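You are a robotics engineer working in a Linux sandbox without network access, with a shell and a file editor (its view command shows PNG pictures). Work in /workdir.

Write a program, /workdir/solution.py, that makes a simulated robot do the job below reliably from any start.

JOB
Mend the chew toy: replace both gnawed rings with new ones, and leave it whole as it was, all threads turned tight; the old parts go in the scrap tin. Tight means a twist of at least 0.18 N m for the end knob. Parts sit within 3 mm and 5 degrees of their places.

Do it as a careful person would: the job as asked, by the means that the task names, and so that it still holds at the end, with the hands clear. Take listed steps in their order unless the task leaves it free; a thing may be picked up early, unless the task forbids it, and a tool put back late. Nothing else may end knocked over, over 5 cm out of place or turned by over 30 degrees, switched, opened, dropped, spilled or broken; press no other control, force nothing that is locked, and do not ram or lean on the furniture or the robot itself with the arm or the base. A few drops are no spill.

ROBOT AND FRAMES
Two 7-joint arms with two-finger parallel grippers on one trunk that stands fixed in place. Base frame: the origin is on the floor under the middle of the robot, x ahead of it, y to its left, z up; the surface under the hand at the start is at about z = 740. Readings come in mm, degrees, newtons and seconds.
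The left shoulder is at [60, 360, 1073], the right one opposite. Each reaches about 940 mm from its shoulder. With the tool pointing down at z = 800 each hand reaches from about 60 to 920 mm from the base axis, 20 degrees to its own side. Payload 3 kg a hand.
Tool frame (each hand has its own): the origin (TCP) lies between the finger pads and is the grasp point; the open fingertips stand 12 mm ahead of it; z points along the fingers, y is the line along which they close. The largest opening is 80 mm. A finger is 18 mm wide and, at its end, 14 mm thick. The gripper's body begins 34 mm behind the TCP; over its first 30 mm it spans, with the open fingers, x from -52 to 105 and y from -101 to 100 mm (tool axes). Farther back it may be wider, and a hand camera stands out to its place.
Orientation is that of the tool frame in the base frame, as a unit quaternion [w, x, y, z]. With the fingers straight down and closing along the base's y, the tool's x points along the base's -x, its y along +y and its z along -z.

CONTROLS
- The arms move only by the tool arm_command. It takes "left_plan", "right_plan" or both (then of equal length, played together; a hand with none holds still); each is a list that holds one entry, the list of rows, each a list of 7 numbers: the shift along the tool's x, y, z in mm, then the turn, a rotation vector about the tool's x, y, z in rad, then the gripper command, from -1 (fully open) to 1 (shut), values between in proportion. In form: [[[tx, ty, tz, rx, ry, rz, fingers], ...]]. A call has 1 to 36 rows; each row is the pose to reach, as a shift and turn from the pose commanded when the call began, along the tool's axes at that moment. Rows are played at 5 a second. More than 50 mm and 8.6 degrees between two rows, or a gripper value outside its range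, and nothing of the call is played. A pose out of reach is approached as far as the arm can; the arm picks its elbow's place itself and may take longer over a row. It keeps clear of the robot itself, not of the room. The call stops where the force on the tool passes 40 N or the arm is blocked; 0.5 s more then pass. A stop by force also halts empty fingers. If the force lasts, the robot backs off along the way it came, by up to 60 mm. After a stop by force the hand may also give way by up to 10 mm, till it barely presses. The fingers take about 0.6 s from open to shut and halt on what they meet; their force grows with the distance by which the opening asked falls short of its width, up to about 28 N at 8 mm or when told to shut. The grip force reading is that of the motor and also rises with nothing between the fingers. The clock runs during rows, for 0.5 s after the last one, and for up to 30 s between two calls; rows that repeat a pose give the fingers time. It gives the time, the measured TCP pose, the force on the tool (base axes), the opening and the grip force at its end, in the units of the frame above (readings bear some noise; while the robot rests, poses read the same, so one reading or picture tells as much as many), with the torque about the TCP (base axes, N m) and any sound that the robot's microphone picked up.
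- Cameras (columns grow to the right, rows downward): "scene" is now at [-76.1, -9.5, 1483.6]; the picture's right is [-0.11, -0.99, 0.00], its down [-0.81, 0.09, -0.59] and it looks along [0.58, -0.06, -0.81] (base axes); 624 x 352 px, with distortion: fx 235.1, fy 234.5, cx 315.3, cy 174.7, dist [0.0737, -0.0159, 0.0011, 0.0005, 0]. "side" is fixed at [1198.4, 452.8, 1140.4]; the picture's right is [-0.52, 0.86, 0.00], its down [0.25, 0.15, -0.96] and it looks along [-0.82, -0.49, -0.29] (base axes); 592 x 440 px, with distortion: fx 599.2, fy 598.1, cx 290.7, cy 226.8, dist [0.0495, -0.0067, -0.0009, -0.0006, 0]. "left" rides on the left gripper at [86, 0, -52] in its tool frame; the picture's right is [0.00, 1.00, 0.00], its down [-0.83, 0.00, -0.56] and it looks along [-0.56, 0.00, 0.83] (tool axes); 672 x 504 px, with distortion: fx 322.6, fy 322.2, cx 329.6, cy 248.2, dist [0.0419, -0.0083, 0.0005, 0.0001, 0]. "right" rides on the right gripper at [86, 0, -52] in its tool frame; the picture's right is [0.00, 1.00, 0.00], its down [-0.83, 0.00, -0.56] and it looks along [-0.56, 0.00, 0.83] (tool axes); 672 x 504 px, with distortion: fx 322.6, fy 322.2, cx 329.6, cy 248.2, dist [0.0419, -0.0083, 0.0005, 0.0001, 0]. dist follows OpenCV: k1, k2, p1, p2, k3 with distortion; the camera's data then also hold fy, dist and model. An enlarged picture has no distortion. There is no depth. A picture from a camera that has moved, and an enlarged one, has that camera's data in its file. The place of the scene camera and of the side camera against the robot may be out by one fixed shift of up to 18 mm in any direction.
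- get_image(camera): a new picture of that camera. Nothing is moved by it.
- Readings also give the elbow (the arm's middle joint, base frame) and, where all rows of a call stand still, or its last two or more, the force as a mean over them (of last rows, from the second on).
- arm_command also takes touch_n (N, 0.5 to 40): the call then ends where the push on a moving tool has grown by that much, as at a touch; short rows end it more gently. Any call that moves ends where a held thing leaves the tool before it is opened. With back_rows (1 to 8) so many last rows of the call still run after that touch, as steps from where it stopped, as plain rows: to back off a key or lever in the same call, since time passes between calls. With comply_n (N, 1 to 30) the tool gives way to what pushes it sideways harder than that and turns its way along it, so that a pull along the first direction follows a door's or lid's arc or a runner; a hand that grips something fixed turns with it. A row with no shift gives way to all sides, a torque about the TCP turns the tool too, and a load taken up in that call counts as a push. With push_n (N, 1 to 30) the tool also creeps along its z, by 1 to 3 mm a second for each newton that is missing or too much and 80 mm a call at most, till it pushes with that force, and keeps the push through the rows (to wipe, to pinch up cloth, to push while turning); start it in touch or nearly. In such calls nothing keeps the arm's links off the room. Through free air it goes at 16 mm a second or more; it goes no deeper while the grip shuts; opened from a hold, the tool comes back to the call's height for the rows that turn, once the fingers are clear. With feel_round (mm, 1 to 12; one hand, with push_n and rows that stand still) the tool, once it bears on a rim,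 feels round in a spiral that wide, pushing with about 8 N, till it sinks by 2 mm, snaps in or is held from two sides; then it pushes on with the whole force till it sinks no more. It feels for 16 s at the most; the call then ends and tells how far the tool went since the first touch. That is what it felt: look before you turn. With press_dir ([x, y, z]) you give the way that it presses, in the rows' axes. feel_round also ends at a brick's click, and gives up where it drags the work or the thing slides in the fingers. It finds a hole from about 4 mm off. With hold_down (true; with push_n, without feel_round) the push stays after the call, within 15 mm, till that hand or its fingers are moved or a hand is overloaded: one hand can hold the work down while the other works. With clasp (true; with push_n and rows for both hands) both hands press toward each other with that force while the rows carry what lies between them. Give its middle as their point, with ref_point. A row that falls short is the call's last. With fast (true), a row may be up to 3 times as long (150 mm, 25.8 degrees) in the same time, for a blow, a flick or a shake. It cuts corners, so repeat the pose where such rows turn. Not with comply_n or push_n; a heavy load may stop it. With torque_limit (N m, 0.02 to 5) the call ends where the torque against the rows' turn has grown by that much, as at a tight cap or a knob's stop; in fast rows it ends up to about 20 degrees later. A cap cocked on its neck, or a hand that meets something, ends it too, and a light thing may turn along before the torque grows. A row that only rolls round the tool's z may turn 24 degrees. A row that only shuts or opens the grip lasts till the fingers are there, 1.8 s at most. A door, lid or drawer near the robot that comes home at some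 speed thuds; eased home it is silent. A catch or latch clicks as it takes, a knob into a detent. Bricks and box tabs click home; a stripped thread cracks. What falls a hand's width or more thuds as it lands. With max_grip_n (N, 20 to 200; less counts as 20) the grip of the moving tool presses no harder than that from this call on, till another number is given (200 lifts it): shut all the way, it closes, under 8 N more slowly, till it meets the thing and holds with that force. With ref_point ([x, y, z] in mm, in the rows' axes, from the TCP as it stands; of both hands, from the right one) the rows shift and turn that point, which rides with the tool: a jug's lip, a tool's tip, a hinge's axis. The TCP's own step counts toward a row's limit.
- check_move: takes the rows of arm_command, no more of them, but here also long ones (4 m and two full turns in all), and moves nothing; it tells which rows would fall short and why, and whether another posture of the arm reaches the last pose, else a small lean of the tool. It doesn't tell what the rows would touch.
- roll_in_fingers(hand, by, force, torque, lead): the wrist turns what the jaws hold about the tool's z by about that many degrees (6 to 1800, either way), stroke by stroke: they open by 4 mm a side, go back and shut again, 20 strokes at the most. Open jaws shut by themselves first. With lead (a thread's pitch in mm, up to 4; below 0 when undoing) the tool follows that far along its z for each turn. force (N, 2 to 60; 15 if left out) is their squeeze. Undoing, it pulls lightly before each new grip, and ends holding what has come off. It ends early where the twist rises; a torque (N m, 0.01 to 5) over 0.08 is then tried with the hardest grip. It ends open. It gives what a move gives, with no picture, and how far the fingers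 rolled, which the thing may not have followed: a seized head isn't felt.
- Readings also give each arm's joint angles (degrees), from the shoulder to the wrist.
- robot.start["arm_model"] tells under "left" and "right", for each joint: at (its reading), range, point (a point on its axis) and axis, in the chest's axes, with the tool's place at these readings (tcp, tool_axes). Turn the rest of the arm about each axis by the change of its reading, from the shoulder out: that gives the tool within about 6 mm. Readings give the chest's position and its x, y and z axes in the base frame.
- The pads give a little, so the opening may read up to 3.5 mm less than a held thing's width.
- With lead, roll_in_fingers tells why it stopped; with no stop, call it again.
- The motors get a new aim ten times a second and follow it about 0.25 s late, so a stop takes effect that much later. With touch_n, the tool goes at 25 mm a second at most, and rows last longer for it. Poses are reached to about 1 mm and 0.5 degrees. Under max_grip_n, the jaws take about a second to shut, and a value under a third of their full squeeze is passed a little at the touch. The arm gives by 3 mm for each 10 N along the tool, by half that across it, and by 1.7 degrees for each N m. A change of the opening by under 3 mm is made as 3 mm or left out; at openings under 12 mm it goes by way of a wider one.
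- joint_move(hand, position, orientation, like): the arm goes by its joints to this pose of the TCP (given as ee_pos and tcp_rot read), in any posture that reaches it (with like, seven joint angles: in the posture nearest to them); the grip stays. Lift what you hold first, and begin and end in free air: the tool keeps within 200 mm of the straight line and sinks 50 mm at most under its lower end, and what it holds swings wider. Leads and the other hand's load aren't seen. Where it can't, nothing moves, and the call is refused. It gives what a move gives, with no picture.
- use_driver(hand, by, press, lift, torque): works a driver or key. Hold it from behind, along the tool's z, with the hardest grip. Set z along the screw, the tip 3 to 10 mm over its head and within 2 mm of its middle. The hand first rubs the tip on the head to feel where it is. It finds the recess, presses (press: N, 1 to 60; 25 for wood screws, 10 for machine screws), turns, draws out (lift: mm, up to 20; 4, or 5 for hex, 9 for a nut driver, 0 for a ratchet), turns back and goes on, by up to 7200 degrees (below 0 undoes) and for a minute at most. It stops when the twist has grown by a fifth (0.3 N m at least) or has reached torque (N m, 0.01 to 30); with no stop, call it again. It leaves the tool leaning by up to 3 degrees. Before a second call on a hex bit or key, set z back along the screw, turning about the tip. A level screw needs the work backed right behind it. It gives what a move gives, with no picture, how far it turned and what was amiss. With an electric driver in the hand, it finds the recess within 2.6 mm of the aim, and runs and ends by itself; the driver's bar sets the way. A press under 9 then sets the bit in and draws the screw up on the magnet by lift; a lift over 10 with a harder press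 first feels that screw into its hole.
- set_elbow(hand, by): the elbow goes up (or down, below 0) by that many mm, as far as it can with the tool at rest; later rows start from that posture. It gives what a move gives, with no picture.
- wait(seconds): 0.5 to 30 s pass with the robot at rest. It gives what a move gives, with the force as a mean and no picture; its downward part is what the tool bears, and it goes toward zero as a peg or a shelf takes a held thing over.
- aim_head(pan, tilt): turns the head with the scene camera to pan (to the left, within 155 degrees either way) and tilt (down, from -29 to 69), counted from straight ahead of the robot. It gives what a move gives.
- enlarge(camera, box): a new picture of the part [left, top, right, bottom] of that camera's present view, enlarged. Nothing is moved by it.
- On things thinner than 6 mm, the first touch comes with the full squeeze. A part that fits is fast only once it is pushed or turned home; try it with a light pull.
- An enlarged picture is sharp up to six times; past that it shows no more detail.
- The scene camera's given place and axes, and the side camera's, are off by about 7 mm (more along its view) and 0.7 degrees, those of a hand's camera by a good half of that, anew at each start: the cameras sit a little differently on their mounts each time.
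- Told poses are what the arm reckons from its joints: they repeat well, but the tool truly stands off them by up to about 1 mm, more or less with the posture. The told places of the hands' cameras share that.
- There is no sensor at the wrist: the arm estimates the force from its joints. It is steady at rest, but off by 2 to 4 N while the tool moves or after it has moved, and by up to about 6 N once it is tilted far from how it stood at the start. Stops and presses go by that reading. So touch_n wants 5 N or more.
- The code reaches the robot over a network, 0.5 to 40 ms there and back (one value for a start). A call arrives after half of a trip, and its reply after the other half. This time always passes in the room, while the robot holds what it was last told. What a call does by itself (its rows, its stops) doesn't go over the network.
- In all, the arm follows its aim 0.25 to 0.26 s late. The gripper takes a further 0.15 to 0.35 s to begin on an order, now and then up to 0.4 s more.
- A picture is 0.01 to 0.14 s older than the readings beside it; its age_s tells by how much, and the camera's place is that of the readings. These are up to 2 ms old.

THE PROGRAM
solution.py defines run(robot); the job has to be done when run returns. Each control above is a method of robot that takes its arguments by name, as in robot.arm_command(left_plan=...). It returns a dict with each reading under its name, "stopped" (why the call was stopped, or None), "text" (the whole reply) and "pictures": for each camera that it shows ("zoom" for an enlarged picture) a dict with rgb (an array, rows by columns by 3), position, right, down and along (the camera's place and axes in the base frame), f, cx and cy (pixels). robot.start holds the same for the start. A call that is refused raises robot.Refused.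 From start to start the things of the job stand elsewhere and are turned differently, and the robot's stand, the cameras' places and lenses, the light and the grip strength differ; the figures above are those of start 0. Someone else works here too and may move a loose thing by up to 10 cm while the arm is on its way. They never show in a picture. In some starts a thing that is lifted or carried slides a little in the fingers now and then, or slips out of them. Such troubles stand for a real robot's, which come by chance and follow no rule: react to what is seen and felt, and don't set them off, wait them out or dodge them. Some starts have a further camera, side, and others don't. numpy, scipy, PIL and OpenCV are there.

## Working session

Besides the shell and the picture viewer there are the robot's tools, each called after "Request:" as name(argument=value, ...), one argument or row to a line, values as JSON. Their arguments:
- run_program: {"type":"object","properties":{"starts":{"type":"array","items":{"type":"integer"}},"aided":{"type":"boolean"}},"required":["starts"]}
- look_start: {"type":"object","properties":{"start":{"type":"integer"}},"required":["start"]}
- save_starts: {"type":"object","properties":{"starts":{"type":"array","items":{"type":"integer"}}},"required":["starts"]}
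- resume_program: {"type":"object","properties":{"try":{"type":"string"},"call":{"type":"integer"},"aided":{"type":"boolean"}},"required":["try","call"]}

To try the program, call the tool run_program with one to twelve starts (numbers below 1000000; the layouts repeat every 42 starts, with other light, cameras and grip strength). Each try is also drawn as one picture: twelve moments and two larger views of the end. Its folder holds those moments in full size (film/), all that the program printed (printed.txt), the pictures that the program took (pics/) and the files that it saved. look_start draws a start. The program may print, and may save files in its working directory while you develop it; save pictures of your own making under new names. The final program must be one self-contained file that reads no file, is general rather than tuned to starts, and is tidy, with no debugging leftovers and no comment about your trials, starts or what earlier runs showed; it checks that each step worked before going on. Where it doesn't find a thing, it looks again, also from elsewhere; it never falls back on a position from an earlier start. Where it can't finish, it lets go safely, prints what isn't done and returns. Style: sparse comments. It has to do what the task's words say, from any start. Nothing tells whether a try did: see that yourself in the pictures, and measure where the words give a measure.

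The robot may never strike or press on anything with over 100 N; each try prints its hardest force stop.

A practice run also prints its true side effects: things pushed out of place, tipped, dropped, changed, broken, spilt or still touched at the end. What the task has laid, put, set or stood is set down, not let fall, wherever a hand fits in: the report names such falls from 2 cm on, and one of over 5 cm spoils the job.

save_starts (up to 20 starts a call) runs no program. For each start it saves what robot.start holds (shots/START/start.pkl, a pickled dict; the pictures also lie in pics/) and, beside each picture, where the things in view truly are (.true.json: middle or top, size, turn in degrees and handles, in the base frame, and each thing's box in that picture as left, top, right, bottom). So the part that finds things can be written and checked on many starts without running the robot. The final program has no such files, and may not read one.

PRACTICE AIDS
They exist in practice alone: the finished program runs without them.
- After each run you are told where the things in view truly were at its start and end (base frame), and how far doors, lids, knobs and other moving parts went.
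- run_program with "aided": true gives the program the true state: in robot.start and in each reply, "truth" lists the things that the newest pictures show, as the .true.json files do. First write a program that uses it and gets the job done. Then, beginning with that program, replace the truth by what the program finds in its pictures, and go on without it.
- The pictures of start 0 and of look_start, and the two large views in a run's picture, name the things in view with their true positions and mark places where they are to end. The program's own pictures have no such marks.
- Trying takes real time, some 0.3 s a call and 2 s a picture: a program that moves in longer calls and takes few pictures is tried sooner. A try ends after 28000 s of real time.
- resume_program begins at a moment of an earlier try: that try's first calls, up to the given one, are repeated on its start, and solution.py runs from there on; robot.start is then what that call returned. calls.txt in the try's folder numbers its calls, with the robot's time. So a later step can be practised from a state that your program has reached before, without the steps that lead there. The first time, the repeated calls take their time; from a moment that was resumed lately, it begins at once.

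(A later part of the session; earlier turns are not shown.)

```bash
cd /workdir && cat src/a_kin.py src/b_move.py
```

```text
"""Mend the chew toy: swap its two gnawed rings for new ones and screw the end knob tight."""
import itertools
from collections import defaultdict, namedtuple
from contextlib import suppress
from functools import cached_property, partial

import cv2
import numpy as np
from scipy import ndimage
from scipy.optimize import least_squares
from scipy.spatial import Delaunay, KDTree
from scipy.spatial.transform import Rotation

HANDS = ('left', 'right')
UP = np.array([0.0, 0.0, 1.0])
TABLE = 740.0
SIDE_LIMIT = 800.0
ATTEMPTS = 16
TOUCH = 9.0
RANDOM = np.random.default_rng(0)

CAMERA, FINGERTIP = np.array([86.0, 0.0, -52.0]), 12.0
GRIPPER_CORNERS = np.array([(x, side * y, z) for side in (1, -1)
                            for x, y, z in ((-51, 20, -39), (105, 21, -43), (-22, 101, -38), (22, 101, -38))])
PAD_FACE, PAD_HEEL = (9.0, 9.2), (8.25, -5.4)  # where a pad borders on its finger: x and y, y and z

LEAFLET_WIDTH = 420.0
LEAFLET_SLOPE = np.array([0.0, -153.0, 265.0])  # from the sheet's lower edge to its upper one
TIN_SIZE = np.array([100.0, 140.0, 22.0])
TIN_FLOOR = TABLE + 4.0

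# squeeze: the opening asked for to hold it; tilt: the fingers' lean, which lets the gripper pass beside the axle;
# hold: from the TCP to its underside, as ahead, aside and up
Kind = namedtuple('Kind', 'radius height squeeze tilt hold', defaults=(48.0, (3.0, 0.0, -16.2)))
KINDS = {'knob': Kind(28.5, 30.0, 0.0, 0.0, (0.0, 0.0, -17.0)),
         'nub': Kind(27.0, 14.0, 48.3), 'spacer': Kind(27.0, 14.0, 48.3),
         'gnawed': Kind(23.0, 14.0, 39.3), 'treat': Kind(23.0, 14.0, 39.6)}
BASE_HEIGHT, RING_HEIGHT, AXLE_HEIGHT, TOY_HEIGHT = 30.0, 14.0, 114.0, 130.0
AXLE_RADIUS, HOLE_RADIUS = 6.0, 7.0
PITCH = 1.5
THREAD_TURN = 2340.0  # degrees from the thread's start to a little past the knob's seat
OVERRUN = 35.0  # how far the whole toy turns along past that seat
STROKE = 270.0
TIGHT = 0.45  # N m as read; the reading may be off by 0.1

WOOD, OVEREXPOSED = np.array([1.0, 0.767, 0.5]), np.array([1.4, 1.28, 1.0])
COLOURS = {  # hue, its tolerance, least and greatest saturation
    'knob': (170, 40, 0.17, 1.0), 'nub': (21, 10, 0.67, 1.0), 'spacer': (270, 40, 0.25, 1.0),
    'treat': (53, 17, 0.1, 0.52), 'gnawed': (26, 4.5, 0.38, 0.7),
    'wood': (32, 6, 0.22, 0.68), 'pale': (180, 180, 0.0, 0.32)}


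# ---------------------------------------------------------------- geometry

def kind_of(name):
    return KINDS[name.split()[0]]


def norm(v):
    return np.linalg.norm(v, axis=-1)


def unit(v):
    return v / norm(v)[..., None]


def wrap(angle, period=360.0):
    return (angle + period / 2) % period - period / 2


def bearing(v):
    return np.degrees(np.arctan2(v[..., 1], v[..., 0]))


def toward(angle):
    a = np.radians(angle)
    return np.stack([np.cos(a), np.sin(a), np.zeros_like(a)], -1)


def at(xy, z):
    return np.array([xy[0], xy[1], z], float)


def spin(axis, angle):
    """Rotation matrices about one axis, for any array of angles in degrees."""
    a = np.radians(np.asarray(angle, float))[..., None, None]
    k = np.array([[0, -axis[2], axis[1]], [axis[2], 0, -axis[0]], [-axis[1], axis[0], 0]])
    return np.eye(3) + np.sin(a) * k + (1 - np.cos(a)) * (k @ k)


def tool_axes(heading, tilt):
    """Fingers leaning by tilt toward the heading, jaws level, the camera on the heading's side."""
    return spin(UP, heading) @ spin([0, 1, 0], -tilt) @ np.diag([1.0, -1.0, -1.0])


def apply(rot, v):
    return (rot @ v[..., None])[..., 0]


def angle_about(axis, u, v):
    return np.degrees(np.arctan2(np.cross(u, v) @ axis, (u * v).sum(-1) - (u @ axis) * (v @ axis)))


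def two_angles(outer, inner, u, v, branch):
    """Angles about two crossing axes that take u to v; NaN where there are none."""
    c, side = outer @ inner, np.cross(outer, inner)
    a = (v @ outer - c * (u @ inner)) / (1 - c * c)
    b = (u @ inner - c * (v @ outer)) / (1 - c * c)
    g = np.sqrt(((v * v).sum(-1) - a * a - b * b - 2 * a * b * c) / (side @ side))
    mid = a[..., None] * outer + b[..., None] * inner + branch * g[..., None] * side
    return angle_about(outer, mid, v), angle_about(inner, u, mid)


# ---------------------------------------------------------------- arm model

class Arm:
    """Kinematics of one arm in the base frame, and balls that cover its links."""

    def __init__(self, model, chest, chest_axes):
        frame = np.array(chest_axes).T
        self.zero = np.array(model['at'])
        self.low, self.high = np.array(model['range']).T
        self.point = np.array(model['point']) @ frame.T + chest
        self.axis = unit(np.array(model['axis']) @ frame.T)
        self.tcp = frame @ model['tcp'] + chest
        self.rot = Rotation.from_matrix(frame @ np.array(model['tool_axes']).T).as_matrix()
        self.shoulder = self.point[1]
        balls = self.link_balls() + [(6, self.tcp + self.rot @ c, r) for c, r in self.hand_balls()]
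        self.link, self.centre, self.radius = (np.array(column) for column in zip(*balls))

    def link_balls(self):
        shoulder, upper, elbow, wrist = self.point[1:5]
        pin, fore, knuckle = self.axis[3], self.axis[4], self.axis[5]
        fore = fore * np.sign(fore @ (wrist - elbow))
        balls = [(1, shoulder + k * self.axis[1], 62) for k in (-70, 0, 70)]
        balls += [(2, shoulder + k * (upper - shoulder), 63) for k in (0.35, 0.55, 0.75)]
        balls += [(2, elbow + k * pin, 58) for k in (-58, 0, 58)]
        balls += [(3, wrist - k * fore, 60) for k in (320, 270, 220)]
        balls += [(4, wrist - k * fore + s * knuckle, r)
                  for k, s, r in ((180, 45, 48), (130, 78, 36), (90, 86, 36), (50, 90, 38), (0, 82, 52), (0, 35, 52))]
        return balls + [(5, wrist - 5 * knuckle, 52)]

    @staticmethod
    def hand_balls():
        balls = [((0, 0, z), 49) for z in (-245, -205, -170, -140)]
        balls += [((x, 62, -120), 28) for x in (-12, 12)] + [((0, -80, -105), 24)]
        balls += [((0, y, -78), 30) for y in range(-75, 76, 30)]
        balls += [((0, y, -54), 24) for y in range(-80, 81, 20)]
        balls += [((-38, y, z), 17) for y in (-8, 8) for z in (-54, -72)]
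        return balls + [((58, 0, -78), 12), ((90, 0, -60), 22)]

    def chain(self, q):
        q = np.atleast_2d(q)
        rot, shift = np.broadcast_to(np.eye(3), (len(q), 3, 3)), np.zeros((len(q), 3))
        rots, shifts = [], []
        for j in range(7):
            step = spin(self.axis[j], q[:, j] - self.zero[j])
            shift = shift + apply(rot, self.point[j] - step @ self.point[j])
            rot = rot @ step
            rots.append(rot)
            shifts.append(shift)
        return np.stack(rots, 1), np.stack(shifts, 1)

    def forward(self, q):
        """TCP places, tool axes and ball centres for an array of postures."""
        rots, shifts = self.chain(q)
        balls = np.concatenate([(rots[:, j] @ self.centre[self.link == j].T).transpose(0, 2, 1) + shifts[:, j, None]
                                for j in range(1, 7)], 1)
        return rots[:, 6] @ self.tcp + shifts[:, 6], rots[:, 6] @ self.rot, balls

    def follow(self, q, pos, rot):
        """The postures that straight tool moves to these poses lead to, and which of them get there."""
        for _ in range(7):
            rots, shifts = self.chain(q)
            tcp = rots[:, 6] @ self.tcp + shifts[:, 6]
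            turn = Rotation.from_matrix(rot @ (rots[:, 6] @ self.rot).transpose(0, 2, 1)).as_rotvec()
            miss = np.concatenate([(pos - tcp) / 1000, turn], 1)
            axes = apply(rots, self.axis)
            jac = np.concatenate([np.cross(axes, tcp[:, None] - apply(rots, self.point) - shifts) / 1000, axes], 2)
            step = np.degrees(jac @ np.linalg.solve(jac.transpose(0, 2, 1) @ jac + 1e-5 * np.eye(6), miss[..., None]))
            size = np.abs(step).max(1)
            q = q + step[..., 0] * np.minimum(1, 15 / (size + 1e-9))
            if size.max() < 0.01:
                break
        return q, np.abs(miss).max(1) < 0.002

    def joint_room(self, q):
        return np.minimum(q - self.low, self.high - q).min(-1)

    def postures(self, pos, rot):
        """The distinct postures that reach a pose, found for a sweep of the last joint."""
        last = np.arange(self.low[6] + 2, self.high[6] - 2, 0.7)
        axis, shoulder, elbow, wrist = self.axis, self.shoulder, self.point[3], self.point[4]
        whole = rot @ self.rot.T
        back = whole @ spin(axis[6], self.zero[6] - last)
        reach = pos + whole @ (self.point[6] - self.tcp) + back @ (wrist - self.point[6]) - shoulder
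        a, b = wrist - elbow, shoulder - elbow
        now = angle_about(axis[3], a, b)
        found = []
        with np.errstate(invalid='ignore'):
            inner = np.degrees(np.arccos((a @ a + b @ b - norm(reach) ** 2) / (2 * norm(a) * norm(b))))
            t4 = now - np.sign(now) * inner
            seen = spin(axis[3], -t4) @ b - a
            for branch in (1, -1):
                t5, t6 = two_angles(axis[4], axis[5], -apply(back.transpose(0, 2, 1), reach), seen, branch)
                ok = np.isfinite(t5)
                rest = back[ok] @ spin(axis[5], -t6[ok]) @ spin(axis[4], -t5[ok]) @ spin(axis[3], -t4[ok])
                for other in (1, -1):
                    t1, t2 = two_angles(axis[0], axis[1], axis[2], rest @ axis[2], other)
                    t3 = angle_about(axis[2], axis[3], spin(axis[1], -t2) @ spin(axis[0], -t1) @ rest @ axis[3])
                    found.append(np.stack([t1, t2, t3, t4[ok], t5[ok], t6[ok], last[ok] - self.zero[6]], 1))
        middle = (self.low + self.high) / 2
        q = middle + wrap(np.concatenate(found) + self.zero - middle)
        q = q[self.joint_room(q) > 2]
        return q[np.unique(np.round(q[:, [0, 2, 4]] / 14), axis=0, return_index=True)[1]]


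# ---------------------------------------------------------------- obstacles

class Trouble(Exception):
    """A step did not work out."""


class Blocked(Trouble):
    """A move met something."""


class Leg(namedtuple('Leg', 'paths skip extra', defaults=((), 0.0))):
    """Tool paths to choose from, the things that they may come near, and their own costs."""

    def arrays(self, which):
        pos, rot = (np.array([[pose[k] for pose in path] for path in self.paths]) for k in (0, 1))
        return pos[which], rot[which], np.broadcast_to(self.extra, len(pos))[which]


Plan = namedtuple('Plan', 'cost path posture')


def level(rings):
    return TABLE + BASE_HEIGHT + rings * RING_HEIGHT


def depth_below(name, axis):
    """How far a part reaches below its centre when its axis points that way."""
    radius, height = kind_of(name)[:2]
    return (radius - 1) * norm(axis[..., :2]) + (height / 2 - 1) * np.abs(axis[..., 2]) + 1


def carry_way(start, goal, turn, bend, height, count):
    """Tool poses on a way that bends aside and keeps to a height between its ends."""
    k, line = np.arange(1, count + 1) / count, goal[0] - start[0]
    pos = start[0] + np.outer(k, line) + np.outer(bend * np.sin(np.pi * k), toward(bearing(line) + 90))
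    knots = np.minimum(np.array([0, 25, 85]) / (norm(line[:2]) + 1), [0, 0.15, 0.49])
    pos[:, 2] = np.interp(k, np.append(knots, 1 - knots[::-1]), np.repeat([start[0][2], height, goal[0][2]], 2))
    tilts = np.degrees(np.arcsin([start[1][2, 0], goal[1][2, 0]]))
    return pos, tool_axes(bearing(start[1][:, 0]) + k * turn, np.interp(k, [0, 1], tilts))


class Room:
    """Where things are known to be."""

    def __init__(self):
        self.leaflet = self.tin = None  # x, y and turn
        self.spots = {}  # the toy and the loose parts on the table
        self.scrapped = {}
        self.stack = ['nub 1', 'gnawed 1', 'spacer', 'gnawed 2', 'nub 2', 'knob']
        self.slack = 0.0  # degrees by which the knob is undone
        self.bare, self.avoided = np.zeros((0, 3)), []
        self.mishaps = []  # tool poses at which something was in the way

    @property
    def knob_level(self):
        return level(5) + PITCH * np.clip(self.slack, 0, THREAD_TURN) / 360

    def place_of(self, name):
        return self.tin if name == 'tin' else at(self.spots[name], 0)

    def move_tin(self, place):
        place = at(place, self.tin[2] + wrap(place[2] - self.tin[2], 180))
        turn = spin(UP, place[2] - self.tin[2])[:2, :2]
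        self.scrapped = {name: place[:2] + turn @ (xy - self.tin[:2]) for name, xy in self.scrapped.items()}
        self.tin = place

    def parking(self, name):
        """Some free spots on the bare table, and how awkward each is."""
        xy, inside, spots = self.bare[:, :2], self.bare[:, 2], self.bare * [1, 1, 0] + TABLE * UP
        gap = self.gap(spots, (name,))
        cost = norm(xy - self.spots['toy']) / 60 + np.where(gap < 45, np.inf, 0)
        cost += 8 * np.clip([1 - gap / 85, 1 - self.leaflet_gap(spots) / 130, 1 - inside / 120], 0, None).sum(0)
        cost += np.clip(np.hypot(xy[:, 0], np.abs(xy[:, 1]) + 200) - 740, 0, None) / 15
        cost += sum(np.clip(4 - norm(xy - spot) / 36, 0, None) for other, spot in self.spots.items() if other != name)
        chosen, costs = [], []
        while len(chosen) < 9 + len(self.avoided) and np.isfinite(cost).any():
            chosen.append(xy[cost.argmin()])
            costs.append(cost.min() + sum(30 * (norm(chosen[-1] - spot) < 50) for spot in self.avoided))
            cost[norm(xy - chosen[-1]) < 70] = np.inf
        return chosen, costs

    def outside(self, p):
        """How far points lie outside the safe middle of the table."""
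        return KDTree(self.bare[:, :2]).query(p[..., :2])[0]

    def hazard(self, p):
        """How badly a part would land if it fell from these points."""
        return np.clip((50 - self.gap(p * [1, 1, 0] + TABLE * UP)) / 12, 0, 2) + np.clip(self.outside(p) / 12, 0, 6)

    def leaflet_gap(self, p):
        d = (p - at(self.leaflet, TABLE)) @ spin(UP, self.leaflet[2])
        beyond = np.maximum(np.abs(d[..., 0]) - LEAFLET_WIDTH / 2, 0)
        top = LEAFLET_SLOPE[1:]
        gaps = []
        for low in (np.zeros(2), np.array([top[0], 0])):
            k = np.clip((d[..., 1:] - low) @ (top - low) / norm(top - low) ** 2, 0, 1)
            gaps.append(norm(d[..., 1:] - low - k[..., None] * (top - low)))
        return np.hypot(beyond, np.minimum(*gaps))

    def tin_gap(self, p):
        """Distance from the tin; inside it, the distance from its wall, below 0."""
        d = np.abs((p - at(self.tin, TABLE)) @ spin(UP, self.tin[2])) - TIN_SIZE * [0.5, 0.5, 1]
        outside = norm(np.maximum(d, 0))
        return np.where(outside > 0, outside, d[..., :2].max(-1))

    def gap(self, p, skip=()):
        """Distance of points from the nearest thing that stands on the table."""
        if not len(self.bare):
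            return np.maximum(p[..., 2] - TABLE - LEAFLET_SLOPE[2], 200 - p[..., 0])
        gaps = [self.leaflet_gap(p) - 5]
        if 'tin' not in skip:
            gaps.append(self.tin_gap(p))
        for xy, radius, height in self.drums(skip):
            gaps.append(np.hypot(np.maximum(norm(p[..., :2] - xy) - radius, 0),
< truncated lines 332-354 >
...self, link, room, name):
        start = link.robot.start
        self.link, self.room, self.name = link, room, name
        self.arm = Arm(start['arm_model'][name], np.array(start['chest position']), start['chest axes'])
        self.other = None
        self.opening = self.width
        self.part, self.tilt = None, 0.0
        self.sag = 0.0  # how much lower than usual the held part reaches
        self.jolted = False
        self.aim = self.pose
        self.rest = self.joints

    def reading(self, key):
        return np.array(self.link.state[f'{self.name}_{key}'], float)

    @property
    def pose(self):
        return self.reading('ee_pos'), Rotation.from_quat(np.roll(self.reading('tcp_rot'), -1)).as_matrix()

    @property
    def joints(self):
        return self.reading('joint angles')

    @property
    def width(self):
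        return float(self.reading('gripper_width'))

    @property
    def heading(self):
        return bearing(self.pose[1][:, 0])

    @property
    def resting(self):
        return np.abs(self.joints - self.rest).max() < 8

    @property
    def holding(self):
        return self.width > 30 and self.reading('gripper_force') > 0.8

    def underside(self, name):
        """Where a part's underside is when it is held as it should be."""
        return self.pose[0] + spin(UP, self.heading) @ kind_of(name).hold

    def balls(self, q):
        """Centres and radii of the balls round the arm, then those round the fingers and their load."""
        pos, rot, body = self.arm.forward(q)
        half = self.opening / 2
        tips = [((0, side * (half + y), z), 11) for side in (1, -1) for y, z in ((7, 4), (14, -14), (20, -28))]
        if self.part:
            tips.append(((0, 0, 3), kind_of(self.part).radius))
        centres, radii = (np.array(column, float) for column in zip(*tips))
        return (body, self.arm.radius), (pos[:, None] + centres @ rot.transpose(0, 2, 1), radii)

    def clearance(self, q, skip=(), other=None):
        """Room round each posture. What is skipped may be neared by the gripper, not by the arm."""
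        (body, radius), (tips, tip_radius) = self.balls(q)
        hand = self.arm.link == 6
        height = body[..., 2] - radius - TABLE
        gaps = [self.room.gap(body[:, ~hand]) - radius[~hand],
                self.room.gap(body[:, hand], skip) - radius[hand],
                2 * (self.room.gap(tips, skip) - tip_radius) - 6,
                height[:, ~hand] + 5,
                np.hypot(body[..., 0] + 90, body[..., 1]) - radius - 90,
                SIDE_LIMIT - np.abs(body[..., 1]) - radius]
        if 'table' not in skip:
            gaps += [height[:, hand] + 10, tips[..., 2] - tip_radius - TABLE + 10]
        theirs = self.other.arm.forward(self.other.joints if other is None else other)[2][0]
        square = (body ** 2).sum(-1)[..., None] + (theirs ** 2).sum(-1) - 2 * body @ theirs.T
        apart = np.sqrt(np.maximum(square, 0)) - self.other.arm.radius
        if 'hands' in skip:
            apart[:, np.outer(hand, hand)] = np.inf
        return np.concatenate(gaps + [0.7 * (apart.min(-1) - radius) - 12], 1).min(1)

    def strain(self, q, skip=(), other=None):
        """How near postures come to a collision, a joint's end or the full stretch; 100 and more is too near."""
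        gap, room = self.clearance(q, skip, other), self.arm.joint_room(q)
        cost = (12 * np.clip(1 - gap / 70, 0, None) ** 3 + 1.5 * np.clip(16 - gap, 0, None)
                + 6 * np.clip(1 - room / 25, 0, None) ** 2 + 6 * np.clip((60 - q[:, 3]) / 25, 0, None) ** 2
                + (np.abs(q[:, [0, 1, 2, 4]]) / [110, 130, 110, 130]) ** 2 @ np.ones(4))
        return cost + 100 * ((gap < -9) | (room < 3) | (q[:, 3] < 34))

    def trace(self, q, pos, rot, skip, other=None):
        """Follows a row of poses from each posture; gives the last postures and the worst strain on each way."""
        q, worst = q.copy(), np.zeros(len(q))
        for k in range(pos.shape[1]):
            live = worst < 100
            if live.any():
                q[live], reached = self.arm.follow(q[live], pos[live, k], rot[live, k])
                worst[live] = np.maximum(worst[live], self.strain(q[live], skip, other) + 100 * ~reached)
        return q, np.where(worst < 100, worst, np.inf)

    def plan(self, leg, other=None, near=None):
        """The easiest of a leg's paths and the posture to begin it in, or None."""
        starts = [self.arm.postures(*path[0]) for path in leg.paths]
        which = np.repeat(np.arange(len(starts)), [len(s) for s in starts])
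        if not len(which):
            return None
        q, (pos, rot, extra) = np.concatenate(starts), leg.arrays(which)
        cost = self.trace(q, pos, rot, leg.skip, other)[1] + extra + self.room.bad_luck(pos, rot)
        cost += norm(q - self.joints) / 90 if near is None else norm(q - near) / 30
        best = cost.argmin()
        return Plan(cost[best], leg.paths[which[best]], q[best]) if np.isfinite(cost[best]) else None

    def carry(self, leg, limit):
        """Takes the held part level, low and round other things to one of a leg's paths, and gives that path."""
        choices = []
        for index, path in enumerate(leg.paths):
            turns = wrap(bearing(path[0][1][:, 0]) - self.heading) + np.array([0, 360, -360])
            choices += itertools.product([index], turns[np.abs(turns) < (200 if self.tilt else 330)],
                                         (0, 50, -50, 110, -110), TABLE + np.array([50, 95, 160]))
        pos, rot = map(np.array, zip(*(carry_way(self.aim, leg.paths[k][0], *how, 16) for k, *how in choices)))
        turn = np.degrees(Rotation.from_matrix(rot[:, 0].transpose(0, 2, 1) @ rot[:, 1]).magnitude())
        pace = np.maximum(norm(np.gradient(pos, axis=1)) / 22, turn[:, None] / 7)
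        *path, extra = leg.arrays([choice[0] for choice in choices])
        cost = extra + (pace * (self.room.hazard(pos) + (pos[..., 2] - TABLE) / 500)).sum(1)
        cost += 3 * self.room.hazard(path[0][:, 0]) + self.room.bad_luck(*path)
        for batch in np.array_split(cost.argsort(), 8):
            if cost[batch[0]] > limit:
                break
            q, worst = self.trace(np.tile(self.joints, (len(batch), 1)), pos[batch], rot[batch], ('table',))
            cost[batch] += np.maximum(worst, self.trace(q, path[0][batch], path[1][batch], leg.skip)[1])
            limit = min(limit, cost[batch].min())
        best = cost.argmin()
        if cost[best] > limit:
            return None
        index, *how = choices[best]
        self.play(list(zip(*carry_way(self.aim, leg.paths[index][0], *how, int(16 * pace[best].max()) + 1))))
        return leg.paths[index]

    def reach(self, pos, rot):
        plan = self.plan(Leg([[(pos, rot)]]))
        if plan is None:
            raise Trouble(f'the {self.name} arm has no room')
        return plan.posture

    def route(self, goal, barred):
        """Postures that lead clear of everything to the goal. The margin tapers off toward a tight end."""
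        start = self.joints
        raised = np.linspace(start, goal, 4)
        pos, rot, _ = self.arm.forward(raised)
        given = self.clearance(raised[::3]) - 4
        barred = [posture for posture in barred if norm(raised[::3] - posture).min() > 22]

        def free(a, b, margin):
            q = np.linspace(a, b, int(np.abs(b - a).max() / 2) + 2)
            if any(norm(q - posture).min() < 20 for posture in barred):
                return False
            away = norm(self.arm.forward(q)[0][:, None] - pos[::3])
            return (self.clearance(q) >= np.minimum(margin, (given + margin * away / 400).min(1))).all()

        inward = unit((self.arm.shoulder - pos) * [1, 1, 0])
        vias = [raised.mean(0)]
        for rise in (30, 70, 120, 190, 280):
            raised, _ = self.arm.follow(raised, pos + rise * (UP + 0.15 * inward), rot)
            vias += list(raised[[0, 3, 1, 2]])
        for margin in (45, 32, 22):
            way = self.join(start, goal, vias, partial(free, margin=margin))
            if way:
                return way
        raise Trouble(f'no clear way for the {self.name} arm')

    def join(self, start, goal, vias, free):
        """Grows ways from both ends, by the given postures and then by random ones, till they meet."""
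        trees = [[[start]], [[goal]]]
        for count in range(400):
            tree = trees[count % 2]
            via = vias[count] if count < len(vias) else RANDOM.normal(tree[RANDOM.integers(len(tree))][-1], 14)
            via = np.clip(via, self.arm.low + 5, self.arm.high - 5)
            if self.strain(via[None])[0] > 25:
                continue
            met = []
            for tree in trees:
                for way in [tree[0]] + sorted(tree[1:], key=lambda way: norm(way[-1] - via))[:2]:
                    if free(way[-1], via):
                        tree.append(way + [via])
                        met.append(way)
                        break
            if len(met) == 2:
                rest, way = met[0][1:] + [via] + met[1][::-1], [start]
                while rest:
                    skip = next((k for k in range(len(rest) - 1, 0, -1) if free(way[-1], rest[k])), 0)
                    way, rest = way + [rest[skip]], rest[skip + 1:]
                return way[1:]
        return None

    def travel(self, goal):
        """Goes to a posture in short joint moves, so that the arm stays on the checked way."""
        barred = []
        for _ in range(5):
            try:
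                for via in self.route(goal, barred):
                    steps = int(np.abs(via - self.joints).max() / 50) + 1
                    for q in np.linspace(self.joints, via, steps + 1)[1:]:
                        self.joint_move(q)
                return
            except Blocked:
                barred += [q, (q + self.joints) / 2]
                self.rise(25)
        raise Trouble(f'the {self.name} arm could not get through')

    def retire(self):
        if not self.resting:
            self.travel(self.rest)

    def joint_move(self, q):
        pos, rot, _ = self.arm.forward(q)
        quat = np.roll(Rotation.from_matrix(rot[0]).as_quat(), 1)
        reply = self.link.call('joint_move', hand=self.name, position=pos[0].tolist(),
                               orientation=quat.tolist(), like=q.tolist())
        self.aim = self.pose if reply['stopped'] else (pos[0], rot[0])
        self.check_load()
        if reply['stopped']:
            raise Blocked(reply['stopped'])

    def check_load(self):
        if self.part and not self.holding:
            self.link.call('wait', seconds=1)
            if not self.holding:
                self.part = None
                raise Trouble('the part left the fingers')

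    def play(self, poses, **options):
        for first in range(0, len(poses), 36):
            origin, axes = self.aim
            chunk = poses[first:first + 36]
            rows = [[*((pos - origin) @ axes).tolist(), *Rotation.from_matrix(axes.T @ rot).as_rotvec().tolist(),
                     float(np.clip(1 - self.opening / 40, -1, 1))] for pos, rot in chunk]
            reply = self.link.call('arm_command', **{f'{self.name}_plan': [rows]}, **options)
            short = 'out of reach' in reply['text']
            self.aim = self.pose if reply['stopped'] or short else chunk[-1]
            self.check_load()
            if reply['stopped'] or norm(self.aim[0] - chunk[-1][0]) > 5:
                raise Blocked(reply['stopped'] or 'a pose is out of reach')

    def move(self, pos, rot=None, step=25.0, turn=7.0, **options):
        """A straight move of the tool, by so many mm and degrees a row."""
        origin, axes = self.aim
        twist = Rotation.from_matrix(axes.T @ (axes if rot is None else rot)).as_rotvec()
        count = int(max(norm(pos - origin) / step, np.degrees(norm(twist)) / turn)) + 1
        self.play([(origin + k * (pos - origin), axes @ Rotation.from_rotvec(k * twist).as_matrix())
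                   for k in np.arange(1, count + 1) / count], **options)

    def settle(self, pos, rot):
        """A careful move, then a correction for what the readings say is missing."""
        self.move(pos, rot, step=5, touch_n=TOUCH)
        for _ in range(2):
            miss = pos - self.pose[0]
            if norm(miss) > 0.5:
                self.move(self.aim[0] + np.clip(0.8 * miss, -2, 2))

    def lower(self, depth, step):
        """Goes down till it touches; tells whether that was about the whole way."""
        goal = self.aim[0] - depth * UP
        with suppress(Blocked):
            self.move(goal, step=step, touch_n=TOUCH)
        return self.pose[0][2] < goal[2] + step

    def coax_down(self, z):
        """Lowers to a height, going on in small circles where it catches; tells whether it got there."""
        angles = np.arange(60, 721, 60)
        spiral = 1.3 * toward(angles) * (angles < 720)[:, None] - np.outer(angles / 120, UP)
        for _ in range(2):
            if self.lower(self.aim[0][2] - z, step=5):
                return True
            pos, rot = self.aim
            with suppress(Blocked):
                self.play([(pos + shift, rot) for shift in spiral], touch_n=TOUCH + 3)
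        return self.lower(self.aim[0][2] - z, step=5)

    def rise(self, height, step=12.0):
        self.move(self.aim[0] + height * UP, step=step)

    def twist(self, angle, pitch=0.0):
        """Turns the upright tool about its own axis, anticlockwise from above, following a thread."""
        pos, rot = self.aim
        count = int(abs(angle) / 22) + 1
        self.play([(pos + pitch * a / 360 * UP, rot @ spin(UP, -a)) for a in angle * np.arange(1, count + 1) / count])

    def press(self, force):
        """Bears down on the spot with about that force; gives how far the aim was shifted for it."""
        origin, spot, idle = self.aim[0], self.pose[0], self.reading('contact_force')[2]
        for _ in range(7):
            missing = force - abs(self.reading('contact_force')[2] - idle)
            drift = (spot - self.pose[0])[:2]
            if missing < 2.5 and norm(drift) < 0.6:
                break
            self.move(self.aim[0] + at(drift, -np.clip(0.35 * missing, 0, 4)))
        return self.aim[0] - origin

    def grip(self, opening):
        self.opening = opening
        self.play([self.aim] * 2)
        return self.width

    def release(self, slack):
        self.part = None
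        self.grip(min(self.width + slack, 80))


class Link:
    """The robot's calls and its newest readings."""

    def __init__(self, robot):
        self.robot, self.state = robot, robot.start

    def call(self, control, **arguments):
        try:
            reply = getattr(self.robot, control)(**arguments)
        except self.robot.Refused as refusal:
            raise Blocked(str(refusal)) from refusal
        if 'clock' in reply:
            self.state = reply
        return reply
```

```bash
cd /workdir && cat src/c_view.py src/d_find.py src/e_eyes.py
```

```text
# ---------------------------------------------------------------- pictures

def hsv(rgb):
    return cv2.split(cv2.cvtColor(rgb, cv2.COLOR_RGB2HSV))


class View:
    """A picture with its camera's place, corrected by a shift and a turn in the camera's own axes."""

    def __init__(self, picture, lens=np.zeros(6)):
        self.picture = picture
        self.rgb = np.asarray(picture['rgb'], np.float32)
        told = np.array([picture['right'], picture['down'], picture['along']], float).T
        self.position = np.array(picture['position'], float) + told @ lens[:3]
        self.axes = told @ Rotation.from_rotvec(lens[3:], degrees=True).as_matrix()
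        self.focal = np.array([picture['f'], picture.get('fy', picture['f'])])
        self.middle = np.array([picture['cx'], picture['cy']])
        self.dist = np.array(picture.get('dist', np.zeros(5)), float)
        self.veil = np.zeros(self.rgb.shape[:2], np.float32)

    @cached_property
    def shades(self):
        return np.log(cv2.GaussianBlur(self.rgb, (0, 0), 0.7) + 15) + self.veil[..., None]

    @cached_property
    def masks(self):
        """Where each colour may be. The wood tells the camera's cast; a channel at its limit may truly be higher."""
        rgb = cv2.GaussianBlur(self.rgb, (0, 0), 0.9) / 255
        excess = np.where(rgb > 0.96, OVEREXPOSED, 1).astype(np.float32)
        hue, saturation, value = hsv(rgb)
        wood = (np.abs(hue - 33) < 9) & (np.abs(saturation - 0.5) < 0.17) & (np.abs(value - 0.68) < 0.3)
        if wood.mean() > 0.05:
            gains = WOOD / np.median(rgb[wood & (saturation >= np.median(saturation[wood]))], 0)
            rgb *= np.clip(gains / gains[1], 0.85, 1.18)
        hue, saturation, value = np.stack([hsv(rgb), hsv(rgb * excess)], 1)
        return {name: ((np.abs(hue - middle) <= span) & (saturation >= low) & (saturation <= high)
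                       & (value > 0.12)).any(0) + self.veil for name, (middle, span, low, high) in COLOURS.items()}

    def hide(self, corners):
        """Blanks out a convex body."""
        cv2.fillConvexPoly(self.veil, cv2.convexHull(self.project(corners).round().astype(np.int32)), np.nan)

    def project(self, points):
        local = (points - self.position) @ self.axes
        x, y = np.moveaxis(np.clip(local[..., :2] / np.maximum(local[..., 2:], 1e-3), -2, 2), -1, 0)
        k1, k2, p1, p2, k3 = self.dist
        r2 = np.minimum(x * x + y * y, 4)
        gain = 1 + r2 * (k1 + r2 * (k2 + r2 * k3))
        bent = [x * gain + 2 * p1 * x * y + p2 * (r2 + 2 * x * x), y * gain + 2 * p2 * x * y + p1 * (r2 + 2 * y * y)]
        return np.stack(bent, -1) * self.focal + self.middle

    def sample(self, points, image):
        """An image's values at points in space; NaN outside the picture."""
        pixels = self.project(points).astype(np.float32)
        flat = pixels.reshape(-1, 2)
        padded = np.pad(flat, ((0, -len(flat) % 1024), (0, 0))).reshape(-1, 1024, 2)
        values = cv2.remap(image, padded, None, cv2.INTER_LINEAR, borderValue=(np.nan,) * 3)
        return values.reshape(-1, *image.shape[2:])[:len(flat)].reshape(pixels.shape[:-1] + image.shape[2:])


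def pad_borders(width):
    """Points on the two borders between each dark pad and its white finger, in the tool's frame."""
    k = np.linspace(0, 1, 12)
    lines = [np.stack([np.full(12, PAD_FACE[0]), np.full(12, width / 2 + PAD_FACE[1]), -4.5 + 13.5 * k], 1),
             np.stack([-7 + 13 * k, np.full(12, width / 2 + PAD_HEEL[0]), np.full(12, PAD_HEEL[1])], 1)]
    return np.array([line * [1, side, 1] for side in (1, -1) for line in lines])


def find_lens(picture, pose, width):
    """How a hand's camera truly sits, judged by where it shows the finger pads."""
    borders = pad_borders(width)
    outward = np.sign(borders[..., 1:2]) * pose[1][:, 1]
    points = pose[0] + borders @ pose[1].T
    view = View(picture)
    grey = cv2.GaussianBlur(view.rgb.min(2), (0, 0), 0.8)
    steps = np.arange(-13, 13.1)
    shifts = np.stack(np.meshgrid(steps, steps, 1.8 * steps), -1).reshape(-1, 3)
    moved = points - (shifts @ view.axes.T)[:, None, None]
    rise = view.sample(moved + 0.8 * outward, grey) - view.sample(moved - 0.8 * outward, grey)
    lens = np.append(shifts[np.log(np.fmax(rise, 10)).sum((1, 2)).argmax()], np.zeros(3))
    free = [0, 1, 2, 5]
    for reach in (2.5, 1.5):
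        offsets = np.linspace(-reach, reach, 41)
        view = View(picture, lens)
        profile = view.sample(points[:, :, None] + offsets[:, None] * outward[:, :, None], grey)
        slope = np.maximum(np.gradient(profile, axis=-1), 0) ** 2 + 1e-6
        seen = view.project(points + (slope @ offsets / slope.sum(-1))[..., None] * outward)

        def misses(values):
            lens[free] = values
            lines = View(picture, lens).project(points)
            across = unit(lines[:, -1:] - lines[:, :1])[..., ::-1] * [1, -1]
            return ((lines - seen) * across).sum(-1).ravel()

        fit = least_squares(misses, lens[free], loss='soft_l1')
        lens[free] = fit.x
    return lens, fit.fun


# ---------------------------------------------------------------- finding shapes

# faces: (colour, points, the share of them that has to show it); drop: how far a border sinks where it faces the camera
Shape = namedtuple('Shape', 'faces border normals drop')
Sight = namedtuple('Sight', 'score place')  # a place is x, y and a turn
Lie = namedtuple('Lie', 'score centre axis')


def circles(radii, z, count=12):
    return np.concatenate([radius * toward(np.arange(count) * 360 / count) + z * UP for radius in radii])


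def drum(radius, height):
    return np.concatenate([circles([radius], z, 16) for z in (0, height)])


def round_shape(faces, *rims):
    """A shape with round borders, each given as radius, height and drop."""
    rays = toward(np.arange(0, 360, 11.25))
    return Shape(faces, np.concatenate([radius * rays + z * UP for radius, z, _ in rims]),
                 np.tile(rays, (len(rims), 1)), np.repeat([drop for *_, drop in rims], len(rays)))


def part_shape(name, z, held=False):
    """A ring or the knob, lying flat with its underside at a height. A held ring's hole is seen through."""
    radius, height = kind_of(name)[:2]
    top = z + height
    if name == 'knob':
        return round_shape([('knob', circles([21], top), 0.8), ('pale', circles([5, 11], top), 0.2)],
                           (radius - 1, top - 2, height - 4))
    return round_shape([(name.split()[0], circles([15], top), 0.8)], (radius, top - 1, height - 2),
                       (-HOLE_RADIUS, top, height) if held else (HOLE_RADIUS, top, 0))


def axle_shape(stack):
    """The axle where it stands out of its topmost ring."""
    low, tip = level(len(stack)), TABLE + AXLE_HEIGHT - 4
    return round_shape([('knob', circles([2], tip, 4), 0.9), (stack[-1].split()[0], circles([13, 18], low), 0.7)],
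                       (AXLE_RADIUS, tip, tip + 7 - low))


def rectangle_shape(middle, long, short, wood):
    """A pale rectangle, given by its middle and its half sides, and points of the table beside it."""
    k = np.linspace(-0.8, 0.8, 12)[:, None]
    sides = ((long, short), (-long, short), (short, long), (-short, long))
    face = [middle + a * long + b * short for a in np.linspace(-0.8, 0.8, 5) for b in (-0.7, 0, 0.7)]
    return Shape([('pale', np.array(face), 0.8), ('wood', np.array(wood), 0.5)],
                 np.concatenate([middle + out + k * along for out, along in sides]),
                 np.repeat([unit(out) for out, _ in sides], len(k), 0), np.zeros(4 * len(k)))


def tin_shape():
    short, long, _ = np.diag(TIN_SIZE / 2)
    rim = (TABLE + TIN_SIZE[2]) * UP
    around = [rim + a * long + b * short for a in (-1.2, 0, 1.2) for b in (-1.3, 0, 1.3) if a or b]
    return rectangle_shape(rim, long, short, around)


def leaflet_shape():
    return rectangle_shape(TABLE * UP + LEAFLET_SLOPE / 2, np.array([LEAFLET_WIDTH / 2, 0, 0]), LEAFLET_SLOPE / 2,
                           [(x, 25, TABLE) for x in range(-160, 161, 40)])


def grid(middle, reach, step, turns=(0,)):
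    steps = np.arange(-reach, reach + step / 2, step)
    return np.stack(np.meshgrid(middle[0] + steps, middle[1] + steps, turns), -1).reshape(-1, 3)


def placed(points, places):
    return points @ spin(UP, -places[..., 2]) + places[..., None, :] * [1, 1, 0]


def outline(view, shape, places):
    points, normals = placed(shape.border, places), placed(shape.normals, places * UP)
    facing = ((view.position - points) * normals).sum(-1) > 0
    return points - (facing * shape.drop)[..., None] * UP, normals


def seen_mean(values):
    """A mean in which what is out of view counts as doubtful."""
    return np.nan_to_num(values, nan=0.4).mean(-1)


def rate(view, shape, places, blur):
    """From 0 to 1, how well the colours and the edges in a picture bear out the shape at each place."""
    scores = np.ones(len(places))
    for chunk in np.array_split(np.arange(len(places)), len(places) // 10000 + 1):
        for colour, points, share in shape.faces:
            if len(chunk):
                shown = seen_mean(view.sample(placed(points, places[chunk]), view.masks[colour])) / share
                scores[chunk] *= np.minimum(shown, 1) * (shown > 0.55)
                chunk = chunk[shown > 0.55]
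        if len(chunk):
            points, normals = outline(view, shape, places[chunk])
            inner, outer = (view.sample(points + side * blur * normals, view.shades) for side in (-1, 1))
            scores[chunk] *= seen_mean(np.tanh((norm(inner - outer) / 0.25) ** 2))
    return scores


def refine(view, shape, place, reach):
    """Draws a shape's border to the strongest edges near it."""
    points, normals = outline(view, shape, place)
    offsets = np.linspace(-reach, reach, 33)
    profile = view.sample(points[:, None] + offsets[:, None] * normals[:, None], view.shades)
    slope = norm(np.gradient(profile, axis=1)) * (1 - 0.5 * (offsets / reach) ** 2)
    clear = np.isfinite(slope).all(1)
    if clear.sum() < 10:
        return place
    points, normals = points[clear], normals[clear]
    edges = view.project(points + offsets[slope[clear].argmax(1), None] * normals)
    sink = (points - placed(shape.border[clear], place)) * UP
    tangents = np.cross(normals, np.cross(*placed(shape.normals[[0, 24]], place * UP)))
    across = unit(view.project(points + tangents) - view.project(points))[:, ::-1] * [1, -1]
    across *= (norm(points - view.position) / view.focal[0])[:, None]

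    def misses(change):
        moved = placed(shape.border[clear], place + change[:3]) + sink + change[3] * normals
        return np.append(((view.project(moved) - edges) * across).sum(-1), change * [0.03, 0.03, 0.3, 0.5])

    return place + least_squares(misses, np.zeros(4), loss='soft_l1', f_scale=reach / 8).x[:3]


def find(view, shape, places, step, count=1):
    """The best sights of a shape among places that lie a step apart."""
    scores, sights = rate(view, shape, places, step), []
    while len(sights) < count + 2 and scores.max(initial=0) > 0.3:
        place = places[scores.argmax()]
        scores[norm(places - place) < 30] = 0
        for reach in (1.5 * step + 1, 0.5 * step + 1.5):
            place = refine(view, shape, place, reach)
        blur = max(1.5, step / 2, 1.6 * norm(view.position - placed(shape.border, place).mean(0)) / view.focal[0])
        sights.append(Sight(rate(view, shape, place[None], blur)[0], place))
    return sorted(sights, key=lambda sight: -sight.score)[:count]


def best_of(sights, least):
    """The distinct places of the sights that score well enough, the best first."""
    places = []
    for score, place in sorted(sights, key=lambda sight: -sight.score):
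        if score >= least and all(norm((place - other)[:2]) > 30 for other in places):
            places.append(place)
    return places


def rate_lies(view, name, centres, axes, blur):
    """Like rate, for a part that lies any way up."""
    radius, height = kind_of(name)[:2]
    sight, mask = view.position - centres, view.masks[name.split()[0]]
    along = (sight * axes).sum(-1, keepdims=True)
    across, face = sight - along * axes, np.sign(along) * axes
    cos, sin, _ = toward(np.arange(0, 360, 15)).T[..., None, None]
    rays = unit(cos * across + sin * np.cross(axes, across))
    ends = np.clip(4 * (radius / norm(across)[:, None] - cos), -1, 1) * face

    def border(points, normals):
        inner, outer = (view.sample(points + side * blur * normals, view.shades) for side in (-1, 1))
        return seen_mean((view.sample(points - blur * normals, mask) * np.tanh((norm(inner - outer) / 0.3) ** 2)).T)

    top, shown = centres + height / 2 * face, np.abs(along[:, 0]) / norm(sight)
    score = border(centres + (radius - 0.5) * rays + (height / 2 - 0.5) * ends, rays + ends)
    score *= seen_mean(view.sample(top + 0.7 * radius * rays, mask).T)
    if name != 'knob':
        return score * (1 - 0.3 * shown * (1 - border(top + HOLE_RADIUS * rays, -rays)))
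    label = np.minimum(4 * seen_mean(view.sample(top + 11 * rays, view.masks['pale']).T), 1)
    return score * (1 - 0.3 * shown * np.abs(label - (along[:, 0] > 0)))


def find_lie(views, name, centres):
    """The best fit of a part in any attitude, bred from guesses at these centres."""
    centres = centres[np.mean([view.sample(centres, view.masks[name.split()[0]]) > 0.5 for view in views], 0) > 0.4]
    if not len(centres):
        return Lie(0, None, None)
    guesses = np.hstack([RANDOM.choice(centres, 40000), RANDOM.normal(size=(40000, 3))])
    for blur in np.geomspace(5, 1.5, 10):
        centres, axes = guesses[:, :3], unit(guesses[:, 3:])
        centres[:, 2] = np.maximum(centres[:, 2], TABLE + depth_below(name, axes))
        scores = np.array([rate_lies(view, name, centres, axes, blur) for view in views])
        order = np.argsort(-scores.sum(0))
        best = np.hstack([centres, axes])[order[:int(12 * blur ** 2)]]
        spread = blur ** 1.5 * np.repeat([0.3, 0.015], 3)
        guesses = np.vstack([best, RANDOM.normal(RANDOM.choice(best, 3000), spread)])
    centre, axis = best[0].reshape(2, 3)
    return Lie(np.percentile(scores[:, order[0]], 70), centre, -axis if name != 'knob' and axis[2] < 0 else axis)


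def hide_fingers(view, pose, width):
    for side, (near, far) in itertools.product((1, -1), (((-1, 16, 12), (-1, 18, -8)), ((7, 18, -8), (18, 41, -36)))):
        corners = [(x, side * (width / 2 + y), z) for *span, z in (near, far) for y in span for x in (-10.5, 10.5)]
        view.hide(pose[0] + np.array(corners) @ pose[1].T)


class Eyes:
    """Finds things with the hands' cameras and keeps the room up to date."""

    def __init__(self, link, room):
        self.link, self.room = link, room
        self.lenses = {name: [] for name in HANDS}
        self.leaflet_score = 0.0

    def look(self, hand, hide_part=True):
        picture = self.link.call('get_image', camera=hand.name)['pictures'][hand.name]
        lenses = self.lenses[hand.name]
        if hand.part is None and len(lenses) < 5:
            lens, misses = find_lens(picture, hand.pose, hand.width)
            if misses.std() < 0.5:
                lenses.append(lens)
        view = View(picture, np.median(lenses or [np.zeros(6)], 0))
        hide_fingers(view, hand.pose, hand.width)
        if hand.part and hide_part:
            radius, height = kind_of(hand.part)[:2]
            doubt = 0 if hand.tilt == kind_of(hand.part).tilt else 12
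            view.hide(hand.underside(hand.part) + drum(radius + 3 + doubt, height + doubt))
        return view

    def look_down(self, hand, xy, height, side=None):
        """Looks at a spot from above or from a side. The leaflet is left out, since it shows drawings of the parts."""
        paths, extra = [], []
        for heading, lean in itertools.product(range(0, 360, 30), (0, 14, 28, 40)):
            away = toward(heading + 180 if side is None else side)
            rot = spin(np.cross(UP, away), lean) @ tool_axes(heading, 24)
            camera = at(xy, TABLE + height) + height * np.tan(np.radians(lean)) * away
            paths.append([(camera - rot @ CAMERA, rot)])
            extra.append(lean / 4 if side is None else (40 - lean) / 2)
        plan = hand.plan(Leg(paths, (), extra))
        if plan:
            hand.travel(plan.posture)
        view = self.look(hand)
        if not len(self.room.bare):
            self.adjust_leaflet(view)
        view.hide(placed(leaflet_shape().border, self.room.leaflet))
        return view

    def overviews(self, hand):
        """Views of the table in front of the leaflet, each from another place."""
        spots = [(-30, 180, 0), (240, 170, 0), (100, 320, 0), (-190, 140, 0), (400, 200, 0), (100, 70, 0)]
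        for spot in placed(np.array(spots), self.room.leaflet):
            yield self.look_down(hand, spot, 480), spot

    def sights(self, view, name, middle, reach, count=1):
        if name == 'tin':
            return find(view, tin_shape(), grid(middle, reach, 7, range(0, 180, 7)), 7)
        if name == 'toy' and 'knob' not in self.room.stack:
            return find(view, axle_shape(self.room.stack), grid(middle, reach, 2.5), 2.5)
        shape = part_shape('knob', self.room.knob_level) if name == 'toy' else part_shape(name, TABLE)
        return find(view, shape, grid(middle, reach, 3), 3, count)

    def find_leaflet(self, hand):
        sights = []
        for xy, heading in (((600, 270), -90), ((450, 330), -70), ((700, 150), -105), ((420, 100), -50)):
            hand.travel(hand.reach(at(xy, TABLE + 390), tool_axes(heading, 74)))
            sights += find(self.look(hand), leaflet_shape(), grid((600, -150), 360, 12, range(-60, 61, 4)), 12)
            if best_of(sights, 0.85):
                break
        if not best_of(sights, 0.6):
            raise Trouble('the leaflet is not to be seen, so no way round it is safe')
        self.room.leaflet = best_of(sights, 0.6)[0]

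    def adjust_leaflet(self, view):
        """A view from above tells the leaflet's place better than one from afar."""
        shape, place = leaflet_shape(), self.room.leaflet
        for reach in (22, 7):
            place = refine(view, shape, place, reach)
        old, new = rate(view, shape, np.array([self.room.leaflet, place]), 3)
        if new > max(old, self.leaflet_score):
            self.room.leaflet, self.leaflet_score = place, new

    def survey(self, hand):
        """Finds the toy, the new rings, the tin and the bare parts of the table."""
        self.find_leaflet(hand)
        wanted, sights, views = {'toy': 1, 'tin': 1, 'treat': 2}, defaultdict(list), []
        for view, spot in self.overviews(hand):
            views.append(view)
            for name, count in wanted.items():
                sights[name] += self.sights(view, name, spot, 400, count)
            if len(views) > 1 and all(len(best_of(sights[name], 0.9)) >= count for name, count in wanted.items()):
                break
        found = {name: best_of(sights[name], 0.72) for name in wanted}
        for name, count in wanted.items():
            if len(found[name]) < count:
                raise Trouble(f'a thing is not to be seen: {name}')
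        toy = found['toy'][0][:2]
        near, far = sorted((place[:2] for place in found['treat'][:2]), key=lambda xy: norm(xy - toy))
        self.room.tin, self.room.spots = found['tin'][0], {'toy': toy, 'treat 1': near, 'treat 2': far}
        self.room.bare = self.bare_spots(views)
        return len(self.room.bare) > 0

    def bare_spots(self, views):
        """Spots on the table's top, and how far inside they lie. The floor is wooden too, but darker."""
        cells = grid(self.room.spots['toy'], 400, 10) + TABLE * UP
        wood = np.array([view.sample(cells, view.masks['wood']) for view in views])
        shade = np.array([view.sample(cells, view.shades)[:, 1] for view in views])
        wood *= shade > np.array([np.percentile(s[w > 0.5], 70) - 0.45 for s, w in zip(shade, wood)])[:, None]
        things = np.concatenate([placed(tin_shape().border, self.room.tin)[:, :2], list(self.room.spots.values()),
                                 placed(np.outer([-0.5, 0.5], [LEAFLET_WIDTH, 0, 0]), self.room.leaflet)[:, :2]])
        between = Delaunay(things).find_simplex(cells[:, :2]) >= 0
        top = (between | (np.fmin.reduce(wood) > 0.5)).reshape(81, 81)
        inside = 10 * ndimage.distance_transform_edt(np.pad(ndimage.binary_fill_holes(top), 1))[1:-1, 1:-1]
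        safe = ndimage.binary_propagation(between.reshape(top.shape), mask=inside > 45) & (inside > 45)
        return np.column_stack([cells[safe.ravel(), :2], inside[safe]])

    def note(self, view, name, middle, reach):
        """Updates a thing's place from a view; tells whether it was seen."""
        taken = [xy for other, xy in self.room.spots.items() if other != name and name not in ('toy', 'tin')]
        for place in best_of(self.sights(view, name, middle, reach, 3), 0.72):
            if name == 'tin':
                self.room.move_tin(place)
                return True
            if all(norm(place[:2] - xy) > 35 for xy in taken) and self.room.tin_gap(at(place, TABLE)) > 10:
                self.room.spots[name] = place[:2]
                return True
        return False

    def search(self, hand, name, near):
        """Looks for a thing round a spot, then all over the table."""
        return (self.note(self.look_down(hand, near, 340), name, near, 200)
                or any(self.note(view, name, spot, 400) for view, spot in self.overviews(hand)))

    def lie_in(self, views, name, centres):
        """Fits a part to views in which the toy and the part's twin are blanked out."""
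        room = self.room
        unlike = [other for other in room.spots if other.split()[0] not in ('toy', name.split()[0])]
        known = list(room.drums(unlike)) + [(xy, kind_of(other).radius, 18) for other, xy in room.scrapped.items()]
        for view, (xy, radius, height) in itertools.product(views, known):
            view.hide(at(xy, TABLE) + drum(radius, height))
        lie = find_lie(views, name, centres)
        return lie if lie.score > 0.57 else None

    def locate(self, hand, name, near):
        """Finds a part however it lies: first from afar, then from all sides."""
        margin = 30 if name.startswith('gnawed') else 120  # the floor has the colour of a gnawed ring
        for view, spot in itertools.chain([(self.look_down(hand, near, 340), near)], self.overviews(hand)):
            centres = grid(spot, 400, 4) + (TABLE + 12) * UP
            lie = self.lie_in([view], name, centres[self.room.outside(centres) < margin])
            if lie:
                views = [self.look_down(hand, lie.centre, 240, side) for side in (0, 90, 180, 270)]
                lie = self.lie_in(views, name, RANDOM.normal(lie.centre, 15, (20000, 3)))
            if lie:
                return lie
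        raise Trouble(f'{name} is not to be seen')

    def spot(self, hand, name):
        """Looks at a thing from close by; gives how far it is from where it was thought to be."""
        old, posture = self.room.place_of(name), hand.joints
        seen = self.note(self.look(hand), name, old, 120)
        if not seen and not self.search(hand, name, old):
            raise Trouble(f'the {name} is not to be seen')
        change = self.room.place_of(name) - old
        if norm(change) > 13:
            raise Trouble(f'the {name} does not stay put')
        if not seen:
            hand.travel(posture)
        return change[:2]

    def vacant(self, hand, xy):
        """Whether a spot shows nothing but wood."""
        view = self.look(hand)
        wood = view.sample(at(xy, 0) + circles([12, 25, 38], TABLE + 7), view.masks['wood'])
        return (wood < 0.5).sum() < 6

    def ring_offset(self, hand):
        """How far the held ring is from its place in the fingers."""
        pos = hand.underside(hand.part)
        shape = part_shape(hand.part, pos[2], held=True)
        places = best_of(find(self.look(hand, False), shape, grid(pos, 12, 1.5), 1.5), 0.5)
        if not places:
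            raise Blocked(f'{hand.part} is askew in the fingers')
        return at(places[0] - pos, 0)

    def new_in_tin(self, view, name):
        """Notes a ring that lies in the tin besides the known ones; tells whether there is one."""
        places = grid(self.room.tin, 70, 2.5)
        places = places[self.room.tin_gap(places + TABLE * UP) < -15]
        for place in best_of(find(view, part_shape(name, TIN_FLOOR), places, 2.5, 2), 0.5):
            if all(norm(place[:2] - xy) > 20 for xy in self.room.scrapped.values()):
                self.room.scrapped[name] = place[:2]
                return True
        return False

    def tops_axle(self, hand, name):
        """Whether a part lies on the axle, over the known ones."""
        shape = part_shape(name, self.room.knob_level) if name == 'knob' else axle_shape(self.room.stack + [name])
        return bool(best_of(find(self.look(hand), shape, grid(self.room.spots['toy'], 25, 2.5), 2.5), 0.72))

    def knob_clings(self, hand):
        """Whether the knob has gone along with one of the opened fingers."""
        view, (pos, rot), aside = self.look(hand), hand.pose, np.arange(-40, 41.0)
        teal = np.nan_to_num(view.sample(pos + rot @ [20, 0, 8] + np.outer(aside, rot[:, 1]), view.masks['knob']))
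        return abs(teal @ aside) > 4 * teal.sum()

    def spacer_height(self, hand):
        """The height at which the spacer shows under the held knob."""
        view, heights = self.look(hand), np.arange(level(0), level(5), 0.5)
        side = self.room.place_of('toy') + kind_of('spacer').radius * toward(hand.heading + np.arange(-35, 36, 5))
        band = np.nan_to_num(view.sample(side + heights[:, None, None] * UP, view.masks['spacer'])).mean(1)
        if band.sum() < 8:
            raise Trouble('the toy does not show under the knob')
        return band @ heights / band.sum()
```

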